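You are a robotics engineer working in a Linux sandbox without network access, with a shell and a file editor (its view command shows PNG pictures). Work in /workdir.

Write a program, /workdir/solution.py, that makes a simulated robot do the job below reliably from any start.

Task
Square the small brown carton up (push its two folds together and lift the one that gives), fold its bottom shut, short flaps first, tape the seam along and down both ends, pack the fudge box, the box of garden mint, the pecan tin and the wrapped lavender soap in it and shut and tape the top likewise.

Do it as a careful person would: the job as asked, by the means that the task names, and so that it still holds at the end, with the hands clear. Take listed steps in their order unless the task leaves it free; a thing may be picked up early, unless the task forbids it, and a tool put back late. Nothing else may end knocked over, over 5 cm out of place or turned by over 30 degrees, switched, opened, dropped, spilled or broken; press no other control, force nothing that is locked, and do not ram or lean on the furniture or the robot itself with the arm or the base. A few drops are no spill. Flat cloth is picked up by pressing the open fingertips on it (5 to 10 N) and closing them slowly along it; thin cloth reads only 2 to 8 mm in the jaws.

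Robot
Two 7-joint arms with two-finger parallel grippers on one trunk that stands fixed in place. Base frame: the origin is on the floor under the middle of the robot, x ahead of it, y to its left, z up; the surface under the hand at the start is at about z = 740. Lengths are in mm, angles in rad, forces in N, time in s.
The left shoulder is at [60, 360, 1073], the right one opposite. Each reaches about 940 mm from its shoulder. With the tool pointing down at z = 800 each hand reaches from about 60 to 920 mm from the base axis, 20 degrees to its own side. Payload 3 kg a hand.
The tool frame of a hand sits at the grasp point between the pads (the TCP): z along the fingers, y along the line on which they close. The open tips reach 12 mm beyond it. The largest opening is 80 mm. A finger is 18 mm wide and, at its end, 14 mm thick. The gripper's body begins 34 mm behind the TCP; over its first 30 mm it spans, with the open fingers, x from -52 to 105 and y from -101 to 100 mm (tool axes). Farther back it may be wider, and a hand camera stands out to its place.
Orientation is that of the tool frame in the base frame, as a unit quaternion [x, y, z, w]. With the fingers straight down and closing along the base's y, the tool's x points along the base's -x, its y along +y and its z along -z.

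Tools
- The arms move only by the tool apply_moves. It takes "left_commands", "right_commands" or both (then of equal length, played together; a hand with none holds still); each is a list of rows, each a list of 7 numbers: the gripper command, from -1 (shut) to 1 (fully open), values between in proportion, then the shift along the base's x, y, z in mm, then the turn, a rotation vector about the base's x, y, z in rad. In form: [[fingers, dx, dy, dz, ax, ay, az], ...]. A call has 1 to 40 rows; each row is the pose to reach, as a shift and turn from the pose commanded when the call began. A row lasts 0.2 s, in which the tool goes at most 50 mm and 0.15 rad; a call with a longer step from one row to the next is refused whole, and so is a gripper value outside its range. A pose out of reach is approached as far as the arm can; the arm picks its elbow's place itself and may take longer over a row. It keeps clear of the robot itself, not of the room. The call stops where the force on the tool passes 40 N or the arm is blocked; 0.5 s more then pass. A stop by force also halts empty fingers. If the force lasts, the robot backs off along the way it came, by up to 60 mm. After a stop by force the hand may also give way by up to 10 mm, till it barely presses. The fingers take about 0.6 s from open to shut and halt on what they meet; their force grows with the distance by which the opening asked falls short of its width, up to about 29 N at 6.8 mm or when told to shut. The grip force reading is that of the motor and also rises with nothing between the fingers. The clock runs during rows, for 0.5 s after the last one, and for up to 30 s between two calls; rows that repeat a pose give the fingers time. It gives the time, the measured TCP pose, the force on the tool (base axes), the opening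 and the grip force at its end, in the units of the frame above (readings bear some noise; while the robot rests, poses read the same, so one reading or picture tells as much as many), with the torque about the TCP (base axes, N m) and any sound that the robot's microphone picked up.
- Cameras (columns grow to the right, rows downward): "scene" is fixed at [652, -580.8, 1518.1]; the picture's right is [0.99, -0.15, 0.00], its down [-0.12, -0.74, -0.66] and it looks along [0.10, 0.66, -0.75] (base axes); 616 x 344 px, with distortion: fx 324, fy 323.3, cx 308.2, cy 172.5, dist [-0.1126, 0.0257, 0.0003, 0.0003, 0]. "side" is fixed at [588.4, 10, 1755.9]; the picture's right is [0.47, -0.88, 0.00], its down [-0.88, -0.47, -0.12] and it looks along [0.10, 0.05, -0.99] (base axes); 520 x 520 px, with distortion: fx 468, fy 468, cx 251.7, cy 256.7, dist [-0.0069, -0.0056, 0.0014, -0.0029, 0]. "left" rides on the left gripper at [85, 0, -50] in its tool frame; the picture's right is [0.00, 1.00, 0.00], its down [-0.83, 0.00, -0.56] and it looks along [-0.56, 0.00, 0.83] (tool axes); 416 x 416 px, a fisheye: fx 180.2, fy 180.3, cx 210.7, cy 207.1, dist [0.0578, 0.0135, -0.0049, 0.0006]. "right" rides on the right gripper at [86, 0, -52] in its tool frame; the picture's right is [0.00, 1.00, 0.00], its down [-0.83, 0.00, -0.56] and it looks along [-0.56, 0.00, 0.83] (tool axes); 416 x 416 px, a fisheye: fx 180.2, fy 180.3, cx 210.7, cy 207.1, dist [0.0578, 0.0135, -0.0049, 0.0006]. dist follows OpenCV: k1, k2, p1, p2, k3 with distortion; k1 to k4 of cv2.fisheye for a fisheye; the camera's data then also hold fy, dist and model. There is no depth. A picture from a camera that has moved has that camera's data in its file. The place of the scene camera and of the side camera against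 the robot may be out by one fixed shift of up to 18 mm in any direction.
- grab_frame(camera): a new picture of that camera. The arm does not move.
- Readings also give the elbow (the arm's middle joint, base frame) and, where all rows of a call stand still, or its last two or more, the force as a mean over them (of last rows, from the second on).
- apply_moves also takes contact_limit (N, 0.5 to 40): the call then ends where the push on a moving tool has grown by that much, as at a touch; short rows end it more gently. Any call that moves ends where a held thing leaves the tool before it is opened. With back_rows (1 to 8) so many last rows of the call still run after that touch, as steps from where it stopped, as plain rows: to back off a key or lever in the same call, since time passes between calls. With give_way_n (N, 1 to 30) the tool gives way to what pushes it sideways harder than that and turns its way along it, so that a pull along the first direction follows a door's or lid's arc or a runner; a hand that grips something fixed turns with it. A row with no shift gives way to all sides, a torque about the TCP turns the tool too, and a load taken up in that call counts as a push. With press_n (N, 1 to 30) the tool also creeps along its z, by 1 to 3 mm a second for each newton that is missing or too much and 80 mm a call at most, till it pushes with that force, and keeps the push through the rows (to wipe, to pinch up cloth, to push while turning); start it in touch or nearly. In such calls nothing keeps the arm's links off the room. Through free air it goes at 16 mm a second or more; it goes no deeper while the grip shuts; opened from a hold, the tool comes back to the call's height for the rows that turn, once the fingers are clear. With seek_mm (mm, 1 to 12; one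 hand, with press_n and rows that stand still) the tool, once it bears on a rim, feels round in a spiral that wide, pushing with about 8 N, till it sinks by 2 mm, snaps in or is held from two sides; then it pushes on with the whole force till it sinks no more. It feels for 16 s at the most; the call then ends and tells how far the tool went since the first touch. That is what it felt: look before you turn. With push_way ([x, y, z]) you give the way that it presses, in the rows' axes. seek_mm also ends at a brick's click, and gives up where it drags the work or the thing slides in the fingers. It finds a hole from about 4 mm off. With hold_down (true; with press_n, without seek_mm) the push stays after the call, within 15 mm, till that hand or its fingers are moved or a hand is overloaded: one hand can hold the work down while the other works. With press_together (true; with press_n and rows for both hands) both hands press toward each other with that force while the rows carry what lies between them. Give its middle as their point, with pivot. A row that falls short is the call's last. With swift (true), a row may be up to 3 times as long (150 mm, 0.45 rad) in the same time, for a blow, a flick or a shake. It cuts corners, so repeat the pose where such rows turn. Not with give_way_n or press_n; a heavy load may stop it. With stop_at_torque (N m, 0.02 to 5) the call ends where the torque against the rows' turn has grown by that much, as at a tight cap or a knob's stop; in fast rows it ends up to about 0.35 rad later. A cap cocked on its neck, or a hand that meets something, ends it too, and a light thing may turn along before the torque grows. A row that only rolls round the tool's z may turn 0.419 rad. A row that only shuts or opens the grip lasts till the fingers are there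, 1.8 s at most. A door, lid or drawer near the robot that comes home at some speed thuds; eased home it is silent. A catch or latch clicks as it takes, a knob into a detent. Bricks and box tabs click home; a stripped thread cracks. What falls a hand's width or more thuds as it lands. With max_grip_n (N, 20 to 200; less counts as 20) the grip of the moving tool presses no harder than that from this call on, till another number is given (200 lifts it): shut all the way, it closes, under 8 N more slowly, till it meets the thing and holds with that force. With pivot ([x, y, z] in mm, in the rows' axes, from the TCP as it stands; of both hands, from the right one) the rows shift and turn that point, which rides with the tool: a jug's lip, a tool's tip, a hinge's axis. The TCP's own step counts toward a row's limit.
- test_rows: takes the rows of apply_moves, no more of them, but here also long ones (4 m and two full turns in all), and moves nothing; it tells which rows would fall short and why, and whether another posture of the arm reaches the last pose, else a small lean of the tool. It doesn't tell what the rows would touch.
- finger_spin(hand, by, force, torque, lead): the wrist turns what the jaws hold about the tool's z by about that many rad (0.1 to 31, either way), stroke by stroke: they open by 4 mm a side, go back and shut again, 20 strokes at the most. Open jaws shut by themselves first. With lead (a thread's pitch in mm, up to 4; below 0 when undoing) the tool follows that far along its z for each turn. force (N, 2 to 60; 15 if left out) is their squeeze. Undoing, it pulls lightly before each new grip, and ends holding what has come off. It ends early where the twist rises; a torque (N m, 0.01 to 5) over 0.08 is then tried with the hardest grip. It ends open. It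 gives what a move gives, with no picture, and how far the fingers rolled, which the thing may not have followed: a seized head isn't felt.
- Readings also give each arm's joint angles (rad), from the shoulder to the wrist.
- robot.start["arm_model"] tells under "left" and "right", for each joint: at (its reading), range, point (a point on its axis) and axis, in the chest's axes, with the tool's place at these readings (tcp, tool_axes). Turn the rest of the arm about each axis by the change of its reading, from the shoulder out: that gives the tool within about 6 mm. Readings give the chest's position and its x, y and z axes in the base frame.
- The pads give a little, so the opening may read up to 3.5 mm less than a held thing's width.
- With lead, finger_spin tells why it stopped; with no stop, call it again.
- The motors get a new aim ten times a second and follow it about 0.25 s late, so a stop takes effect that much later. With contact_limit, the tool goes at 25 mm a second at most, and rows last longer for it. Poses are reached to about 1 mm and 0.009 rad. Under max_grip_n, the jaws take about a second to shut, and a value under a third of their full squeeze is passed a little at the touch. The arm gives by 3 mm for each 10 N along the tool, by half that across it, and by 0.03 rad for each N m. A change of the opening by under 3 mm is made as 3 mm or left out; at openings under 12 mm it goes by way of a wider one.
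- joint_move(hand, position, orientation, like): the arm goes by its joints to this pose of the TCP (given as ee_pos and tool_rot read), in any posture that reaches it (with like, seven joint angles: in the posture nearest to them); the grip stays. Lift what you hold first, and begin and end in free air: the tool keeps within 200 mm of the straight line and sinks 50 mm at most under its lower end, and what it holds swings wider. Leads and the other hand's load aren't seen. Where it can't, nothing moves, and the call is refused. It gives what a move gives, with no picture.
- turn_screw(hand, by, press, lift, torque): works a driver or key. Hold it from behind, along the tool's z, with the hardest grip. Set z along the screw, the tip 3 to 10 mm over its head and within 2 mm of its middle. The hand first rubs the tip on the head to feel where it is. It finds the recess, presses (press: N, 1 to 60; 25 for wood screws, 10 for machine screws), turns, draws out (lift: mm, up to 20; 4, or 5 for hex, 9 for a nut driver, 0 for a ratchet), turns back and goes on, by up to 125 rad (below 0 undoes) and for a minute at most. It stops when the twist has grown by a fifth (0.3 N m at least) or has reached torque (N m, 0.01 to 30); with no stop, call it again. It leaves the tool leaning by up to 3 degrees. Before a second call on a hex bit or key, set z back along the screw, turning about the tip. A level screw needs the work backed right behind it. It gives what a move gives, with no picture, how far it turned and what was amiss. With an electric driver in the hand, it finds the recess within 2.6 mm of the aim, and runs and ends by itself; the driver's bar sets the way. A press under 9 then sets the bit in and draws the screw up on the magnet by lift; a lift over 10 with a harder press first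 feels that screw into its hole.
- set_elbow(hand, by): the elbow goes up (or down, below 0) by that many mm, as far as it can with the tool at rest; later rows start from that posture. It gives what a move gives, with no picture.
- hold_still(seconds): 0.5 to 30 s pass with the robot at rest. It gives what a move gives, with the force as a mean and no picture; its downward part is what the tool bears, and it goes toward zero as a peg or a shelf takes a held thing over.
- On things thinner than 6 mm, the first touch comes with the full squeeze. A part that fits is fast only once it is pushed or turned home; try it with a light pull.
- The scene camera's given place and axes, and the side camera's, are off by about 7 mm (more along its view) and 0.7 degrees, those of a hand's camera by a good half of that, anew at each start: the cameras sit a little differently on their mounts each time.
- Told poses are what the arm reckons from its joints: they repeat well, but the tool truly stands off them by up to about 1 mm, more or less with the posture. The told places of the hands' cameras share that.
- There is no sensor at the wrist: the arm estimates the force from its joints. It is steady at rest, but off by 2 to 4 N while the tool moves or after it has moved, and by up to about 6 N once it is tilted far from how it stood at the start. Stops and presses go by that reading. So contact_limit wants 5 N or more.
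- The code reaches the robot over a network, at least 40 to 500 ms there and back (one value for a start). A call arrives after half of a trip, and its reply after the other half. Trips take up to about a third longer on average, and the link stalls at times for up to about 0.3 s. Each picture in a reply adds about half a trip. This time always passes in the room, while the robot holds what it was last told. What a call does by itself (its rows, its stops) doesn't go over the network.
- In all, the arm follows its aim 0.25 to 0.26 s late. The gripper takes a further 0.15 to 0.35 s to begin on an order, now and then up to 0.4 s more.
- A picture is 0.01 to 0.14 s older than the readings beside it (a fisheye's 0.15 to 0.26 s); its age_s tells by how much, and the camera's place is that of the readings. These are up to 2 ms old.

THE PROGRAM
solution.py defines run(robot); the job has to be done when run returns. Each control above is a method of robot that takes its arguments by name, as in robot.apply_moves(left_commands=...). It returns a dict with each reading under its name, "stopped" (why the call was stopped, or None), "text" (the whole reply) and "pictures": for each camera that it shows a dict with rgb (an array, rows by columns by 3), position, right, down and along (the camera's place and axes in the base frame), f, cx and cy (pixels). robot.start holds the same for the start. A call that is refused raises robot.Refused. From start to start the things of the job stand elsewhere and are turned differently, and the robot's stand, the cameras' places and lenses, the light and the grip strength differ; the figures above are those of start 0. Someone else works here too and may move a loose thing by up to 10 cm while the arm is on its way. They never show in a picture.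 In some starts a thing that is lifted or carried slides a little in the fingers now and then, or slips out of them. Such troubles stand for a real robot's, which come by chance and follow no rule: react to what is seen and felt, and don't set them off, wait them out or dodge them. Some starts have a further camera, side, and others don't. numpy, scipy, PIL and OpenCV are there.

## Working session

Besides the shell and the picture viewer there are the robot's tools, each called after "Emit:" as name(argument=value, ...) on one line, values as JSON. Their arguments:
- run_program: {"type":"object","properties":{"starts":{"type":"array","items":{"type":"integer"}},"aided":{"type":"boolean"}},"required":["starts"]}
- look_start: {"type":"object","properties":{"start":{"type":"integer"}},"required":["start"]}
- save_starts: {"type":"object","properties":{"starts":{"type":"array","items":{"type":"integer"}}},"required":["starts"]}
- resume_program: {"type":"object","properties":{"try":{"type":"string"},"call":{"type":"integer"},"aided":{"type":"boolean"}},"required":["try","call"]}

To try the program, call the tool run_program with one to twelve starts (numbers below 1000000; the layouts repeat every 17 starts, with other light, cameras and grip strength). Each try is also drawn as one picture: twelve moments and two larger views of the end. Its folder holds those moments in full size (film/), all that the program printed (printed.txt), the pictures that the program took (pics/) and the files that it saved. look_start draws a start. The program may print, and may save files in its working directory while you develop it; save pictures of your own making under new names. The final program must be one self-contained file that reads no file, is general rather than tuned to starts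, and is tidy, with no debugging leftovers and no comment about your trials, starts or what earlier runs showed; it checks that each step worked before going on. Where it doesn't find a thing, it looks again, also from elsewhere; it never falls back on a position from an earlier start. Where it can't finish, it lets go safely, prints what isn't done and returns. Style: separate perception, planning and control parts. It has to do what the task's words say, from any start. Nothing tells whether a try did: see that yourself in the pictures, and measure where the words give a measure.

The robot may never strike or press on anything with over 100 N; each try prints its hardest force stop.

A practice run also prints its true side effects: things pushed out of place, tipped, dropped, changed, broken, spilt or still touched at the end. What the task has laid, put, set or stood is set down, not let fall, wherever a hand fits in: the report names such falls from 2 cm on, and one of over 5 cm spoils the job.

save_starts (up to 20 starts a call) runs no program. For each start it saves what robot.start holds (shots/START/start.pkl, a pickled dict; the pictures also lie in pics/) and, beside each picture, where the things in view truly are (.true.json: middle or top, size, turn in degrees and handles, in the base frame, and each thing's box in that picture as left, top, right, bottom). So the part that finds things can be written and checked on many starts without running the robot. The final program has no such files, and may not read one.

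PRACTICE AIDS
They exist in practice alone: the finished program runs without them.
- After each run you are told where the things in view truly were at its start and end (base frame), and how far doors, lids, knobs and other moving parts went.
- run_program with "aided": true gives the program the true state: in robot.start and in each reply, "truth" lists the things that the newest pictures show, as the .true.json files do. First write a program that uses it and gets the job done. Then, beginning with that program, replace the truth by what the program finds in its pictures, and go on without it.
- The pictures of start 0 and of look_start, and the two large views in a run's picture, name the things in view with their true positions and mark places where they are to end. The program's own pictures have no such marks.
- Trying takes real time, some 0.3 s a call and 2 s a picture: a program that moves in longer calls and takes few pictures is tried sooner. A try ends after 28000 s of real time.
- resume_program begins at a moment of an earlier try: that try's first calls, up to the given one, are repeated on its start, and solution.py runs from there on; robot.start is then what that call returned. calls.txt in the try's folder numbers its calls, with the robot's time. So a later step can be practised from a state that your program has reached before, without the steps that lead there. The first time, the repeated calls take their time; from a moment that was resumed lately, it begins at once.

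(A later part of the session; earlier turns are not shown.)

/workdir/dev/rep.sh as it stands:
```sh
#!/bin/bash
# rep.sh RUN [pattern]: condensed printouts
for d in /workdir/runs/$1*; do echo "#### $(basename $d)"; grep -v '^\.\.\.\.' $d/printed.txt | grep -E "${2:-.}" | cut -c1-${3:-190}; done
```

Emit:
run_program(starts=[0,1,5,16], aided=true)

```text
start 0: the program ran to its end; ended at 420 s after 174 calls; force stops 0; side effects: none; picture: runs/073_start0/film.png
truly, at the start (base frame, mm): fudge box middle [739.0, 313.0, 760.0], turned 180.0 degrees; small brown carton inside top [691.0, -50.0, 818.0], turned -93.0 degrees; box of garden mint middle [738.0, 213.0, 764.0], turned 180.0 degrees; pecan tin middle [642.0, 313.0, 763.0], turned 180.0 degrees; wrapped lavender soap middle [641.0, 218.0, 757.0], turned 180.0 degrees; small brown carton back bottom flap middle [640.0, -197.0, 751.0], turned to 0.0 degrees (shut 90.0, open 0.0); small brown carton back wall middle [729.0, -202.0, 751.0], turned to 178.0 degrees (shut 90.0, open 0.0); small brown carton right wall middle [728.0, -232.0, 744.0], turned to 2.0 degrees (shut 90.0, open 0.0); small brown carton front bottom flap middle [647.0, -48.0, 742.0], turned to 0.0 degrees (shut 90.0, open 0.0); small brown carton back top flap middle [818.0, -206.0, 751.0], turned to 0.0 degrees (shut 90.0, open 0.0); small brown carton left bottom flap middle [652.0, -18.0, 748.0], turned to 0.0 degrees (shut 90.0, open 0.0); lid middle [750.0, 610.0, 1010.0], turned 90.0 degrees; small brown carton left wall middle [737.0, -22.0, 748.0], turned to 2.0 degrees (shut 90.0, open 0.0); wooden gift tray middle [693.0, 263.0, 745.0], turned 180.0 degrees; blue tape gun middle [783.0, -437.0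, 769.0], turned -3.0 degrees; small brown carton front top flap middle [824.0, -56.0, 742.0], turned to 0.0 degrees (shut 90.0, open 0.0)
truly, at the end (base frame, mm): small brown carton middle [681.0, -182.0, 866.0], turned -11.0 degrees; fudge box middle [739.0, 313.0, 760.0], turned 180.0 degrees; small brown carton inside top [695.0, -106.0, 911.0], turned -11.0 degrees; box of garden mint middle [738.0, 213.0, 764.0], turned 180.0 degrees; pecan tin middle [642.0, 313.0, 763.0], turned 180.0 degrees; wrapped lavender soap middle [641.0, 218.0, 757.0], turned 180.0 degrees; small brown carton front bottom flap middle [688.0, -144.0, 917.0], turned to 90.2 degrees (shut 90.0, open 0.0); small brown carton back bottom flap middle [709.0, -70.0, 917.0], turned to 90.3 degrees (shut 90.0, open 0.0); small brown carton left bottom flap middle [631.0, -95.0, 913.0], turned to 90.6 degrees (shut 90.0, open 0.0); small brown carton right bottom flap middle [766.0, -118.0, 913.0], turned to 90.9 degrees (shut 90.0, open 0.0); small brown carton back wall middle [716.0, -32.0, 866.0], turned to 92.4 degrees (shut 90.0, open 0.0); small brown carton left wall middle [594.0, -86.0, 866.0], turned to 87.6 degrees (shut 90.0, open 0.0); small brown carton right wall middle [803.0, -127.0, 866.0], turned to 87.6 degrees (shut 90.0, open 0.0); small brown carton front top flap middle [681.0, -181.0, 778.0], turned to 1.1 degrees (shut 90.0, open 0.0); small brown carton back top flap middle [716.0, -32.0, 778.0], turned to 0.6 degrees (shut 90.0, open 0.0); small brown carton left top flap middle [594.0, -86.0, 782.0], turned to 0.0 degrees (shut 90.0, open 0.0)
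truly, parts that move: small brown carton back bottom flap turns from 90 (shut) to 0 (open) degrees: 0 at the start, -1.5 to 90.4 on the way, 90.3 at the end; small brown carton back wall turns from 90 (shut) to 0 (open) degrees: 178 at the start, 45 to 178 on the way, 92.4 at the end; small brown carton right wall turns from 90 (shut) to 0 (open) degrees: 2 at the start, 2 to 135 on the way, 87.6 at the end; small brown carton front bottom flap turns from 90 (shut) to 0 (open) degrees: 0 at the start, -1.6 to 90.3 on the way, 90.2 at the end; small brown carton back top flap turns from 90 (shut) to 0 (open) degrees: 0 at the start, -1 to 1.5 on the way, 0.6 at the end; small brown carton left bottom flap turns from 90 (shut) to 0 (open) degrees: 0 at the start, 0 to 149.8 on the way, 90.6 at the end; small brown carton left wall turns from 90 (shut) to 0 (open) degrees: 2 at the start, 2 to 135 on the way, 87.6 at the end; small brown carton front top flap turns from 90 (shut) to 0 (open) degrees: 0 at the start, 0 to 1.5 on the way, 1.1 at the end
.....................................................................................................................................................................................................................................................................................................................................................................................................................................................................................................................................................................................................................................................................................................................................................................................................................................................................................................................................................................................................................................................................................................................................................................................................................................................................................................................................................................................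..............................................................................................................................................................................................................................................................................................................................................................................................................................................................................................................................................................................................................................................................................................................................................................................................................................................................................................................................................................................................................................................................................................................................................................................................................

start 1: the program ran to its end; ended at 396 s after 169 calls; force stops 0; side effects: none; picture: runs/073_start1/film.png
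truly, at the start (base frame, mm): small brown carton middle [771.0, -168.0, 742.0], turned -99.0 degrees; fudge box middle [731.0, 179.0, 760.0], turned -87.0 degrees; small brown carton inside top [727.0, -161.0, 818.0], turned -99.0 degrees; box of garden mint middle [831.0, 184.0, 764.0], turned -87.0 degrees; pecan tin middle [736.0, 82.0, 763.0], turned -87.0 degrees; wrapped lavender soap middle [831.0, 87.0, 757.0], turned -87.0 degrees; small brown carton back bottom flap middle [660.0, -302.0, 751.0], turned to 0.0 degrees (shut 90.0, open 0.0); small brown carton front bottom flap middle [683.0, -154.0, 742.0], turned to 0.0 degrees (shut 90.0, open 0.0); small brown carton left bottom flap middle [692.0, -125.0, 748.0], turned to 0.0 degrees (shut 90.0, open 0.0); wooden gift tray middle [783.0, 137.0, 745.0], turned -87.0 degrees; small brown carton back wall middle [748.0, -316.0, 751.0], turned to 178.0 degrees (shut 90.0, open 0.0); small brown carton left wall middle [776.0, -138.0, 748.0], turned to 2.0 degrees (shut 90.0, open 0.0); lid middle [750.0, 510.0, 1010.0], turned 90.0 degrees; water bottle middle [750.0, 510.0, 906.0], turned 90.0 degrees; small brown carton back top flap middle [835.0, -330.0, 751.0], turned to 0.0 degrees (shut 90.0, open 0.0); small brown carton front top flap middle [859.0, -182.0, 742.0], turned to 0.0 degrees (shut 90.0, open 0.0)
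truly, at the end (base frame, mm): small brown carton middle [687.0, -240.0, 866.0], turned -8.0 degrees; fudge box middle [731.0, 179.0, 760.0], turned -87.0 degrees; small brown carton inside top [697.0, -164.0, 911.0], turned -8.0 degrees; box of garden mint middle [831.0, 184.0, 764.0], turned -87.0 degrees; pecan tin middle [736.0, 82.0, 763.0], turned -87.0 degrees; wrapped lavender soap middle [831.0, 87.0, 757.0], turned -87.0 degrees; small brown carton front bottom flap middle [692.0, -202.0, 917.0], turned to 90.1 degrees (shut 90.0, open 0.0); small brown carton back bottom flap middle [709.0, -127.0, 917.0], turned to 90.3 degrees (shut 90.0, open 0.0); small brown carton left bottom flap middle [632.0, -156.0, 912.0], turned to 91.2 degrees (shut 90.0, open 0.0); small brown carton right bottom flap middle [769.0, -173.0, 913.0], turned to 90.4 degrees (shut 90.0, open 0.0); small brown carton back wall middle [715.0, -89.0, 866.0], turned to 92.5 degrees (shut 90.0, open 0.0); small brown carton left wall middle [595.0, -149.0, 866.0], turned to 87.5 degrees (shut 90.0, open 0.0); small brown carton right wall middle [806.0, -180.0, 866.0], turned to 87.5 degrees (shut 90.0, open 0.0); small brown carton front top flap middle [687.0, -240.0, 778.0], turned to 1.0 degrees (shut 90.0, open 0.0); small brown carton back top flap middle [715.0, -88.0, 778.0], turned to -1.3 degrees (shut 90.0, open 0.0); small brown carton left top flap middle [595.0, -149.0, 782.0], turned to 0.0 degrees (shut 90.0, open 0.0)
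truly, parts that move: small brown carton back bottom flap turns from 90 (shut) to 0 (open) degrees: 0 at the start, -2.8 to 90.3 on the way, 90.3 at the end; small brown carton front bottom flap turns from 90 (shut) to 0 (open) degrees: 0 at the start, -2.6 to 90.2 on the way, 90.1 at the end; small brown carton left bottom flap turns from 90 (shut) to 0 (open) degrees: 0 at the start, 0 to 150.6 on the way, 91.2 at the end; small brown carton back wall turns from 90 (shut) to 0 (open) degrees: 178 at the start, 45 to 178 on the way, 92.5 at the end; small brown carton left wall turns from 90 (shut) to 0 (open) degrees: 2 at the start, 2 to 135 on the way, 87.5 at the end; small brown carton back top flap turns from 90 (shut) to 0 (open) degrees: 0 at the start, -3.1 to 1 on the way, -1.3 at the end; small brown carton front top flap turns from 90 (shut) to 0 (open) degrees: 0 at the start, 0 to 1.6 on the way, 1 at the end; small brown carton left top flap turns from 90 (shut) to 0 (open) degrees: 0 at the start, 0 to 0 on the way, 0 at the end
........................................................................................................................................................................................................................................................................................................................................................................................................................................................................................................................................................................................................................................................................................................................................................................................................................................................................................................................................................................................................................................................................................................................................................................................................................................................................................................................................................................................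...........................................................................................................................................................................................................................................................................................................................................................................................................................................................................................................................................................................................................................................................................................................................................................................................................................................................................................................................................................................................................................................................................................................................................................................................................

start 5: the program ran to its end; ended at 736 s after 326 calls; force stops 0; side effects: none; picture: runs/073_start5/film.png
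truly, at the start (base frame, mm): small brown carton middle [612.0, -3.0, 742.0], turned -59.0 degrees; fudge box middle [712.0, 317.0, 760.0], turned 138.0 degrees; small brown carton inside top [573.0, -26.0, 818.0], turned -59.0 degrees; box of garden mint middle [644.0, 243.0, 764.0], turned 138.0 degrees; pecan tin middle [640.0, 382.0, 763.0], turned 138.0 degrees; wrapped lavender soap middle [576.0, 312.0, 757.0], turned 138.0 degrees; lid middle [650.0, 660.0, 1010.0], turned 90.0 degrees; small brown carton back bottom flap middle [612.0, -177.0, 751.0], turned to 0.0 degrees (shut 90.0, open 0.0); small brown carton front bottom flap middle [535.0, -48.0, 742.0], turned to 0.0 degrees (shut 90.0, open 0.0); small brown carton left bottom flap middle [523.0, -20.0, 748.0], turned to 0.0 degrees (shut 90.0, open 0.0); small brown carton right bottom flap middle [631.0, -201.0, 744.0], turned to -0.0 degrees (shut 90.0, open 0.0); small brown carton back wall middle [688.0, -131.0, 751.0], turned to 178.0 degrees (shut 90.0, open 0.0); small brown carton left wall middle [596.0, 23.0, 748.0], turned to 2.0 degrees (shut 90.0, open 0.0); wooden gift tray middle [645.0, 310.0, 745.0], turned 138.0 degrees; water bottle middle [650.0, 660.0, 906.0], turned 90.0 degrees; small brown carton back top flap middle [765.0, -86.0, 751.0], turned to 0.0 degrees (shut 90.0, open 0.0)
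truly, at the end (base frame, mm): small brown carton middle [598.0, -138.0, 792.0], turned 159.0 degrees; fudge box middle [609.0, -98.0, 759.0], turned -111.0 degrees; small brown carton inside top [625.0, -67.0, 748.0], turned 159.0 degrees; box of garden mint middle [636.0, -29.0, 767.0], turned 159.0 degrees; pecan tin middle [637.0, -29.0, 806.0], turned -148.0 degrees; wrapped lavender soap middle [612.0, -92.0, 788.0], turned 159.0 degrees; small brown carton front top flap middle [611.0, -103.0, 843.0], turned to 90.3 degrees (shut 90.0, open 0.0); small brown carton back top flap middle [632.0, -28.0, 843.0], turned to 90.3 degrees (shut 90.0, open 0.0); small brown carton right top flap middle [558.0, -40.0, 839.0], turned to 90.0 degrees (shut 90.0, open 0.0); small brown carton left top flap middle [686.0, -91.0, 839.0], turned to 90.0 degrees (shut 90.0, open 0.0); small brown carton back wall middle [646.0, 8.0, 792.0], turned to 92.5 degrees (shut 90.0, open 0.0); small brown carton right wall middle [522.0, -28.0, 792.0], turned to 87.5 degrees (shut 90.0, open 0.0); small brown carton left wall middle [722.0, -103.0, 792.0], turned to 87.5 degrees (shut 90.0, open 0.0); small brown carton front bottom flap middle [611.0, -103.0, 742.0], turned to 90.0 degrees (shut 90.0, open 0.0); small brown carton back bottom flap middle [632.0, -28.0, 742.0], turned to 90.0 degrees (shut 90.0, open 0.0); blue tape gun middle [695.0, -333.0, 769.0], turned 5.0 degrees
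truly, parts that move: small brown carton back bottom flap turns from 90 (shut) to 0 (open) degrees: 0 at the start, -1.5 to 90.3 on the way, 90 at the end; small brown carton front bottom flap turns from 90 (shut) to 0 (open) degrees: 0 at the start, -1.5 to 90.3 on the way, 90 at the end; small brown carton left bottom flap turns from 90 (shut) to 0 (open) degrees: 0 at the start, 0 to 149 on the way, 89.7 at the end; small brown carton right bottom flap turns from 90 (shut) to 0 (open) degrees: -0 at the start, -0 to 149.1 on the way, 89.7 at the end; small brown carton back wall turns from 90 (shut) to 0 (open) degrees: 178 at the start, 45 to 178 on the way, 92.5 at the end; small brown carton left wall turns from 90 (shut) to 0 (open) degrees: 2 at the start, 2 to 135 on the way, 87.5 at the end; small brown carton back top flap turns from 90 (shut) to 0 (open) degrees: 0 at the start, -122.5 to 90.3 on the way, 90.3 at the end; small brown carton left top flap turns from 90 (shut) to 0 (open) degrees: 0 at the start, -0.1 to 148.7 on the way, 90 at the end
.......................................................................................................................................................................................................................................................................................................................................................................................................................................................................................................................................................................................................................................................................................................................................................................................................................................................................................................................................................................................................................................................................................................................................................................................................................................................................................................................................................................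............................................................................................................................................................................................................................................................................................................................................................................................................................................................................................................................................................................................................................................................................................................................................................................................................................................................................................................................................................................................................................................................................................................................................................................................................................

start 16: the program ran to its end; ended at 566 s after 200 calls; force stops 2, the hardest at 40 N; side effects: cp tray was pushed out of place; picture: runs/073_start16/film.png
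truly, at the start (base frame, mm): small brown carton middle [607.0, -87.0, 742.0], turned -6.0 degrees; fudge box middle [634.0, 135.0, 760.0], turned 46.0 degrees; small brown carton inside top [602.0, -131.0, 818.0], turned -6.0 degrees; box of garden mint middle [562.0, 204.0, 764.0], turned 46.0 degrees; pecan tin middle [701.0, 205.0, 763.0], turned 46.0 degrees; wrapped lavender soap middle [633.0, 271.0, 757.0], turned 46.0 degrees; small brown carton left bottom flap middle [568.0, -168.0, 748.0], turned to 0.0 degrees (shut 90.0, open 0.0); small brown carton front bottom flap middle [597.0, -175.0, 742.0], turned to 0.0 degrees (shut 90.0, open 0.0); wooden gift tray middle [629.0, 202.0, 745.0], turned 46.0 degrees; small brown carton left wall middle [577.0, -84.0, 748.0], turned to 2.0 degrees (shut 90.0, open 0.0); small brown carton back bottom flap middle [746.0, -191.0, 751.0], turned to 0.0 degrees (shut 90.0, open 0.0); small brown carton back wall middle [756.0, -102.0, 751.0], turned to 178.0 degrees (shut 90.0, open 0.0); small brown carton left top flap middle [586.0, 1.0, 748.0], turned to 0.0 degrees (shut 90.0, open 0.0); lid middle [650.0, 560.0, 1010.0], turned 90.0 degrees; small brown carton front top flap middle [616.0, 2.0, 742.0], turned to 0.0 degrees (shut 90.0, open 0.0); water bottle middle [650.0, 560.0, 906.0], turned 90.0 degrees
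truly, at the end (base frame, mm): small brown carton middle [462.0, -129.0, 866.0], turned -34.0 degrees; fudge box middle [642.0, 202.0, 760.0], turned 52.0 degrees; small brown carton inside top [505.0, -65.0, 911.0], turned -34.0 degrees; box of garden mint middle [564.0, 265.0, 764.0], turned 52.0 degrees; pecan tin middle [703.0, 275.0, 763.0], turned 50.0 degrees; wrapped lavender soap middle [629.0, 337.0, 757.0], turned 51.0 degrees; small brown carton left bottom flap middle [449.0, -30.0, 913.0], turned to 90.3 degrees (shut 90.0, open 0.0); small brown carton front bottom flap middle [483.0, -97.0, 917.0], turned to 90.3 degrees (shut 90.0, open 0.0); small brown carton back bottom flap middle [531.0, -36.0, 917.0], turned to 90.3 degrees (shut 90.0, open 0.0); small brown carton right bottom flap middle [566.0, -103.0, 912.0], turned to 91.9 degrees (shut 90.0, open 0.0); small brown carton left wall middle [418.0, -7.0, 866.0], turned to 87.4 degrees (shut 90.0, open 0.0); small brown carton back wall middle [552.0, -4.0, 866.0], turned to 92.6 degrees (shut 90.0, open 0.0); small brown carton right wall middle [596.0, -125.0, 866.0], turned to 87.4 degrees (shut 90.0, open 0.0); small brown carton left top flap middle [418.0, -7.0, 782.0], turned to 0.1 degrees (shut 90.0, open 0.0); small brown carton front top flap middle [462.0, -128.0, 778.0], turned to 0.4 degrees (shut 90.0, open 0.0); small brown carton back top flap middle [552.0, -4.0, 778.0], turned to 0.1 degrees (shut 90.0, open 0.0)
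truly, parts that move: small brown carton left bottom flap turns from 90 (shut) to 0 (open) degrees: 0 at the start, 0 to 147.3 on the way, 90.3 at the end; small brown carton front bottom flap turns from 90 (shut) to 0 (open) degrees: 0 at the start, -1.8 to 90.3 on the way, 90.3 at the end; small brown carton left wall turns from 90 (shut) to 0 (open) degrees: 2 at the start, 2 to 135 on the way, 87.4 at the end; small brown carton back bottom flap turns from 90 (shut) to 0 (open) degrees: 0 at the start, -2.4 to 90.4 on the way, 90.3 at the end; small brown carton back wall turns from 90 (shut) to 0 (open) degrees: 178 at the start, 45 to 178 on the way, 92.6 at the end; small brown carton left top flap turns from 90 (shut) to 0 (open) degrees: 0 at the start, 0 to 0.4 on the way, 0.1 at the end; small brown carton front top flap turns from 90 (shut) to 0 (open) degrees: 0 at the start, -2.2 to 1.3 on the way, 0.4 at the end; small brown carton back top flap turns from 90 (shut) to 0 (open) degrees: 0 at the start, -6.2 to 2.8 on the way, 0.1 at the end
..............................................................................................................................................................................................................................................................................................................................................................................................................................................................................................................................................................................................................................................................................................................................................................................................................................................................................................................................................................................................................................................................................................................................................................................................................................................................................................................................................................................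.....................................................................................................................................................................................................................................................................................................................................................................................................................................................................................................................................................................................................................................................................................................................................................................................................................................................................................................................................................................................................................................................................................................................................................................................................................
```

```bash
cd /workdir; dev/rep.sh 073 'FAIL|anew|TAPE|==|heard|stop|reach' 170
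```

```text
#### 073_start0
== 0 finding the things #0 t0
== 1 squaring the carton #12 t13
== 2 standing the carton up #37 t84
== 3 folding the bottom shut #47 t106
== 4 taping the bottom #71 t171
    #84 press_tape_on:1543 F[-2  0 13][ 8 -1 -9] w79.0,22.6  heard: rip
    #85 lay_tape:1528 F[-3 -1 12][ 6  0 -7] w79.0,22.9  heard: rip, rip
    #89 lay_tape:1533 F[-5  2 16][ 3  0 -2] w39.8,22.9  heard: rip, rip, rip, rip, rip
    #90 lay_tape:1534 F[ 7 -3 13][-10   6   0] w38.6,22.5  heard: rip
    #91 lay_tape:1534 F[ 4 -1 13][ 3  1 -8] w38.7,22.1  heard: rip
    #97 lay_tape:1536 F[ 5  0 12][-10   4  -7] w38.6,22.0  heard: rip, rip
    #98 lay_tape:1537 F[ 1  0 14][  2   2 -10] w38.7,22.0  heard: snap
  TAPE #106 [1.0, 0.0, 1.0] laps(695,-108,-12) c88 F[90, 89, 89, 89] a0.68
    #123 press_tape_on:1543 F[-4  1 12][  7   0 -11] w79.7,22.9  heard: rip
    #124 lay_tape:1528 F[-4  0 11][ 7  1 -6] w79.7,23.1  heard: rip, rip
    #128 lay_tape:1533 F[-7  0 14][ 4  0 -1] w39.8,23.1  heard: rip, rip, rip, rip, rip
    #129 lay_tape:1534 F[ 4 -3 12][-8  4 -9] w39.0,23.0  heard: rip, rip, rip
    #131 press_tape_on:1543 F[ 5 -1 10][ -7   3 -10] w38.9,22.0  heard: rip
    #132 lay_tape:1536 F[ 5 -1 10][-4  2 -9] w38.9,22.0  heard: rip, rip
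    #133 lay_tape:1537 F[ 3  0 11][  2   0 -10] w38.9,22.0  heard: snap
  TAPE #141 [1.0, 0.0, 1.0] laps(698,-107,-11) c89 F[90, 89, 89, 89] a0.72
    #157 lay_tape:1525 F[-3  0 12][ 1  2 -8] w79.6,22.0  right hand out of reach, approached as far as the arm can: row 11 (row 11: the arm is stretched; short by 34.0
Starting the step anew: a hand could not reach its place.
  TAPE #167 [1.0, 0.0, 1.0] laps(698,-108,-11) c88 F[90, 89, 89, 89] a0.70
FAILED the tape does not lie along the seam and down both ends
#### 073_start1
== 0 finding the things #0 t0
== 1 squaring the carton #12 t14
== 2 standing the carton up #37 t89
== 3 folding the bottom shut #47 t113
== 4 taping the bottom #71 t184
    #89 lay_tape:1528 F[-2  2 12][ 4 -3 -6] w79.0,23.2  heard: rip, rip, rip
    #93 lay_tape:1533 F[-1  2 15][3 0 1] w40.3,23.2  heard: rip, rip, rip, rip, rip
    #94 lay_tape:1534 F[11 -3 12][-9  3 -6] w38.8,22.3  heard: rip, rip
    #101 lay_tape:1536 F[10 -2 12][-11   2  -5] w38.8,22.0  heard: rip, rip
    #102 lay_tape:1537 F[ 4 -1 13][ 1  0 -7] w39.1,22.0  heard: snap
  TAPE #110 [1.0, 0.0, 1.0] laps(699,-162,-9) c88 F[90, 90, 89, 89] a0.79
    #126 lay_tape:1525 F[-1  0 11][ 2  0 -8] w79.7,22.0  right hand out of reach, approached as far as the arm can: row 8 (row 8: the arm is stretched; short by 37.0 m
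Starting the step anew: a hand could not reach its place.
  TAPE #136 [1.0, 0.0, 1.0] laps(699,-163,-8) c88 F[90, 89, 89, 90] a0.70
    #152 lay_tape:1525 F[ 0 -1 11][ 0  0 -8] w80.0,22.0  right hand out of reach, approached as far as the arm can: row 8 (row 8: the arm is stretched; short by 36.0 m
Starting the step anew: a hand could not reach its place.
  TAPE #162 [1.0, 0.0, 1.0] laps(699,-163,-8) c88 F[90, 90, 89, 89] a0.70
FAILED the tape does not lie along the seam and down both ends
#### 073_start16
== 0 finding the things #0 t0
== 1 squaring the carton #12 t17
    #47 push_folds:1365 F[0 0 1][-1  1  2] w9.8,0.0 stopped in row 7 (left hand): the force on the tool passed its limit at 40 N (the readings
Starting the step anew: stopped in row 7 (left hand): the force on the tool passed its limit at 40 N (the readings are from after the stop); the commanded pose is now the
== 2 standing the carton up #70 t194
== 3 folding the bottom shut #79 t214
== 4 taping the bottom #103 t288
    #113 take_gun:1557 F[-2  2  9][1 0 1] w79.5,0.0 stopped in row 16 (right hand): the held thing left the tool; the commanded pose is now th
Starting the step anew: stopped in row 16 (right hand): the held thing left the tool; the commanded pose is now the measured one.
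  TAPE #119 [0.0, 0.0, 0.0] laps(617,-139,-20) c88 F[92, 90, 90, 90] a0.65
    #142 press_tape_on:1543 F[-3  2 10][ 8 -3 -2] w79.3,22.6  heard: rip
    #143 lay_tape:1528 F[-3  2 10][ 5 -3 -3] w79.6,22.9  heard: rip
    #145 lay_tape:1530 F[0 1 1][ 0 -1 -2] w40.4,22.2  heard: rip, snap
    #147 lay_tape:1533 F[-3  1  6][1 0 5] w40.8,23.7  heard: rip, rip
    #148 lay_tape:1534 F[-3  1  6][1 0 2] w40.8,23.2  right hand out of reach, approached as far as the arm can: row 16 (row 16: joint 2, 6 at its end (1 is at the 
    #150 put_gun_back:1567 F[-2  2  7][ 1 -1  1] w40.5,22.1  heard: snap
Starting the step anew: a hand could not reach its place.
  TAPE #158 [0.65, 0.38, 0.0] laps(597,-128,-35) c86 F[92, 90, 90, 90] a0.30
    #178 press_tape_on:1543 F[-3  3 24][ 6 -4 -3] w79.5,22.5  heard: rip
    #179 lay_tape:1528 F[-4  2 24][ 3 -2  0] w79.5,22.9  heard: rip, rip
    #183 lay_tape:1533 F[-2  2 22][-1  1 13] w39.8,22.5  right hand out of reach, approached as far as the arm can: row 26 (row 26: joint 3, 5 at its end (1 is at the  he
    #185 put_gun_back:1567 F[-2  1  4][-2  2  3] w39.4,23.6 stopped in row 34 (right hand): the force on the tool passed its limit at 40 N (the readin heard: snap
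Starting the step anew: stopped in row 34 (right hand): the force on the tool passed its limit at 40 N (the readings are from after the stop); the commanded pose is now t
    #186 withdraw:1309 F[-1  1  2][-1  1  9] w39.4,0.0 stopped in row 1 (right hand): the force on the tool changed by as much as was asked; the 
  TAPE #192 [0.8, 1.0, 0.0] laps(507,-68,-34) c88 F[92, 90, 89, 89] a0.74
FAILED the tape does not lie along the seam and down both ends
#### 073_start5
== 0 finding the things #0 t0
== 1 squaring the carton #12 t14
== 2 standing the carton up #37 t84
== 3 folding the bottom shut #47 t106
== 4 taping the bottom #71 t174
    #84 press_tape_on:1543 F[-1  2 16][ 7  2 -6] w78.7,22.8  heard: rip
    #85 lay_tape:1528 F[-3  1 15][ 4  2 -3] w78.7,23.0  heard: rip, rip
    #89 lay_tape:1533 F[-4  1 19][2 4 1] w40.0,23.0  heard: rip, rip, rip, rip, rip
    #90 lay_tape:1534 F[ 6 -6 17][-12  10  -3] w39.4,22.8  heard: rip, rip, rip
    #92 press_tape_on:1543 F[ 6 -5 18][-9  8 -7] w39.3,22.0  heard: rip
    #93 lay_tape:1536 F[ 6 -5 17][-7  8 -4] w39.3,22.0  heard: rip, rip
    #94 lay_tape:1537 F[ 4 -4 18][-1  3 -4] w39.3,22.0  heard: snap
  TAPE #102 [1.0, 1.0, 1.0] laps(623,-64,-19) c88 F[92, 32, 90, 90] a0.63
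== 5 turning the carton over #106 t273
== 6 opening the top #121 t311
== 7 packing the fudge box #141 t360
== 8 packing the box of garden mint #163 t398
== 9 packing the pecan tin #185 t434
    #193 pick_up:1648 F[-1 -1  1][1 1 0] w77.1,79.8 stopped in row 1 (left hand): the force on the tool changed by as much as was asked; the c
Starting the step anew: stopped in row 1 (left hand): the force on the tool changed by as much as was asked; the commanded pose now lies on the row's line, as far along a
== 10 packing the wrapped lavender soap #231 t496
== 11 folding the top shut #253 t530
== 12 taping the top #291 t640
    #304 press_tape_on:1543 F[-1  1 14][ 7  0 -6] w78.5,22.9  heard: rip, snap, rip
    #305 lay_tape:1528 F[-1  1 14][ 6  2 -3] w78.7,23.1  heard: snap, rip, rip, rip
    #309 lay_tape:1533 F[-6  1 19][3 5 1] w39.7,23.1  heard: rip, rip, rip, rip, rip
    #310 lay_tape:1534 F[ 6 -4 16][-13   6  -4] w39.6,23.0  heard: rip, rip, rip
    #312 press_tape_on:1543 F[ 6 -4 16][-10   9  -6] w39.4,22.0  heard: rip
    #313 lay_tape:1536 F[ 6 -4 16][-10   7  -3] w39.3,22.0  heard: rip, rip
    #314 lay_tape:1537 F[ 5 -3 17][ 2  4 -6] w39.3,22.0  heard: snap
  TAPE #322 [1.0, 1.0, 1.0] ight(621,-66,-21) c93 F[89, 86, 90, 90] a0.72
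== end #326 t736
```

```bash
cd /workdir; dev/rep.sh 073_start16 . 170 | sed -n 7,42p;  dev/rep.sh 073_start5 . 170 | grep -A12 '== 9'
```

```text
  der soap #12 (639,276,-45) a0.67 err [ 6.2  4.7 -1.3] ('', [744.0, 770.0], 0)
  edge 456.0 ying(681,-95,-6) c2 F[0, 0, 0, 0] [-3.5 -2.5 -8.1 -0.3  0.2  0.5] [-4.2  0.3  1.6 -0.1  0.2  0.4]
== 1 squaring the carton #12 t17
  look #19 t35 ying(650,-168,-61) c2 F[0, -1, 1, 0] a0.92 | true ying(650,-167,-60) c2 F[0, 0, 0, 0] 0.5s
    #20 jm right 0.1 -> 0.1
    #22 drag:1357 F[-5  4 14][-8 -2 21] w0.0,0.0 
  look #27 t51 ying(650,-160,-94) c2 F[0, -1, 1, 0] a0.94 | true ying(651,-159,-94) c2 F[0, 0, 0, 0] 0.5s
    #28 jm right 0.0 -> 0.0
    #31 break_creases:1375 F[ 1 27  4][ -3 -28   4] w0.0,0.0 
  look #44 t108 ying(660,-76,-95) c35 F[0, 0, 0, 0] a0.86 | true ying(658,-75,-94) c35 F[0, 0, 0, 0] 3.1s
    #45 jm right 0.2 -> -0.9
    #47 push_folds:1365 F[0 0 1][-1  1  2] w9.8,0.0 stopped in row 7 (left hand): the force on the tool passed its limit at 40 N (the readings
Starting the step anew: stopped in row 7 (left hand): the force on the tool passed its limit at 40 N (the readings are from after the stop); the commanded pose is now the
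  look #53 t134 ying(661,-62,-95) c23 F[1, 0, -1, 0] a0.88 | true ying(661,-62,-95) c22 F[0, 0, 0, 0] 0.5s
    #56 break_creases:1375 F[ 2 23  4][ -6 -26   8] w0.0,0.0 
  look #69 t190 ying(653,-138,-96) c81 F[0, 0, -2, 0] a0.78 | true ying(653,-137,-96) c81 F[0, 0, 0, 0] 0.5s
    #70 jm left 1.1 -> 0.5
== 2 standing the carton up #70 t194
  look #79 t214 laps(626,-109,-92) c80 F[-2, 1, 2, 1] a0.78 | true laps(625,-108,-91) c79 F[0, 0, 1, 0] 1.0s
== 3 folding the bottom shut #79 t214
    #81 fold_short_flaps:1452 F[ -1 -10   4][ 1 14 18] w0.0,0.0 
  look #86 t244 laps(628,-111,-89) c88 F[100, 99, -2, -2] a0.69 | true laps(627,-110,-88) c87 F[101, 100, -2, -1] 1.0s
  look #96 t267 laps(620,-141,-21) c87 F[92, 90, -3, 0] a0.82 | true laps(620,-140,-20) c87 F[95, 94, -2, -1] 0.9s
  look #103 t288 laps(621,-141,-21) c86 F[92, 90, 51, 53] a0.73 | true laps(620,-139,-21) c87 F[92, 89, 49, 52] 0.6s
== 4 taping the bottom #103 t288
  gun #109 (664,-465,-4) a0.63 err [-0.1 -1.   0.1] ('', [740.0, 798.0], 0)
    #113 take_gun:1557 F[-2  2  9][1 0 1] w79.5,0.0 stopped in row 16 (right hand): the held thing left the tool; the commanded pose is now th
Starting the step anew: stopped in row 16 (right hand): the held thing left the tool; the commanded pose is now the measured one.
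  TAPE #119 [0.0, 0.0, 0.0] laps(617,-139,-20) c88 F[92, 90, 90, 90] a0.65
  look #122 t327 laps(617,-138,-20) c86 F[92, 90, 54, 50] a0.76 | true laps(617,-137,-19) c87 F[92, 89, 53, 52] 0.6s
    #123 jm right 0.1 -> -0.7
  gun #129 (747,-425,-93) a0.75 err [-2.9 -1.7 -0.6] ('', [740.0, 798.0], 0)
  gun #134 (748,-424,-92) a0.62 err [-2.  -0.8 -0.4] ('', [740.0, 798.0], 0)
    #142 press_tape_on:1543 F[-3  2 10][ 8 -3 -2] w79.3,22.6  heard: rip
    #143 lay_tape:1528 F[-3  2 10][ 5 -3 -3] w79.6,22.9  heard: rip
    #145 lay_tape:1530 F[0 1 1][ 0 -1 -2] w40.4,22.2  heard: rip, snap
== 9 packing the pecan tin #185 t434
  ecan tin #191 (640,379,4) a0.96 err [ -0.1  -2.7 -43.8] ('', [744.0, 782.0], 0)
    #193 pick_up:1648 F[-1 -1  1][1 1 0] w77.1,79.8 stopped in row 1 (left hand): the force on the tool changed by as much as was asked; the c
Starting the step anew: stopped in row 1 (left hand): the force on the tool changed by as much as was asked; the commanded pose now lies on the row's line, as far along a
  look #199 t451 ight(623,-92,-113) c93 F[1, 1, -69, -67] a0.77 | true ight(624,-91,-112) c92 F[0, 0, -70, -70] 0.9s
    #200 jm left 1.2 -> 0.5
  ecan tin #203 None err None ([673.0, 326.0, 763.0], [744.0, 782.0], 0)
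  ecan tin #205 None err None ([673.0, 326.0, 763.0], [744.0, 782.0], 0)
  ecan tin #211 (672,323,5) a0.73 err [ -0.5  -2.6 -44. ] ('', [744.0, 782.0], 0)
  ecan tin #215 (672,324,19) a0.95 err [ -1.   -2.2 -30.4] ('', [744.0, 782.0], 0)
  look #228 t491 ight(623,-91,-113) c93 F[1, 1, -70, -67] a0.75 | true ight(624,-91,-112) c92 F[0, 0, -70, -70] 0.9s
  ecan tin #231 (662,-111,2) a0.56 err [  1.4  -3.6 -27.5] ('', [787.0, 825.0], 0)
== 10 packing the wrapped lavender soap #231 t496
```

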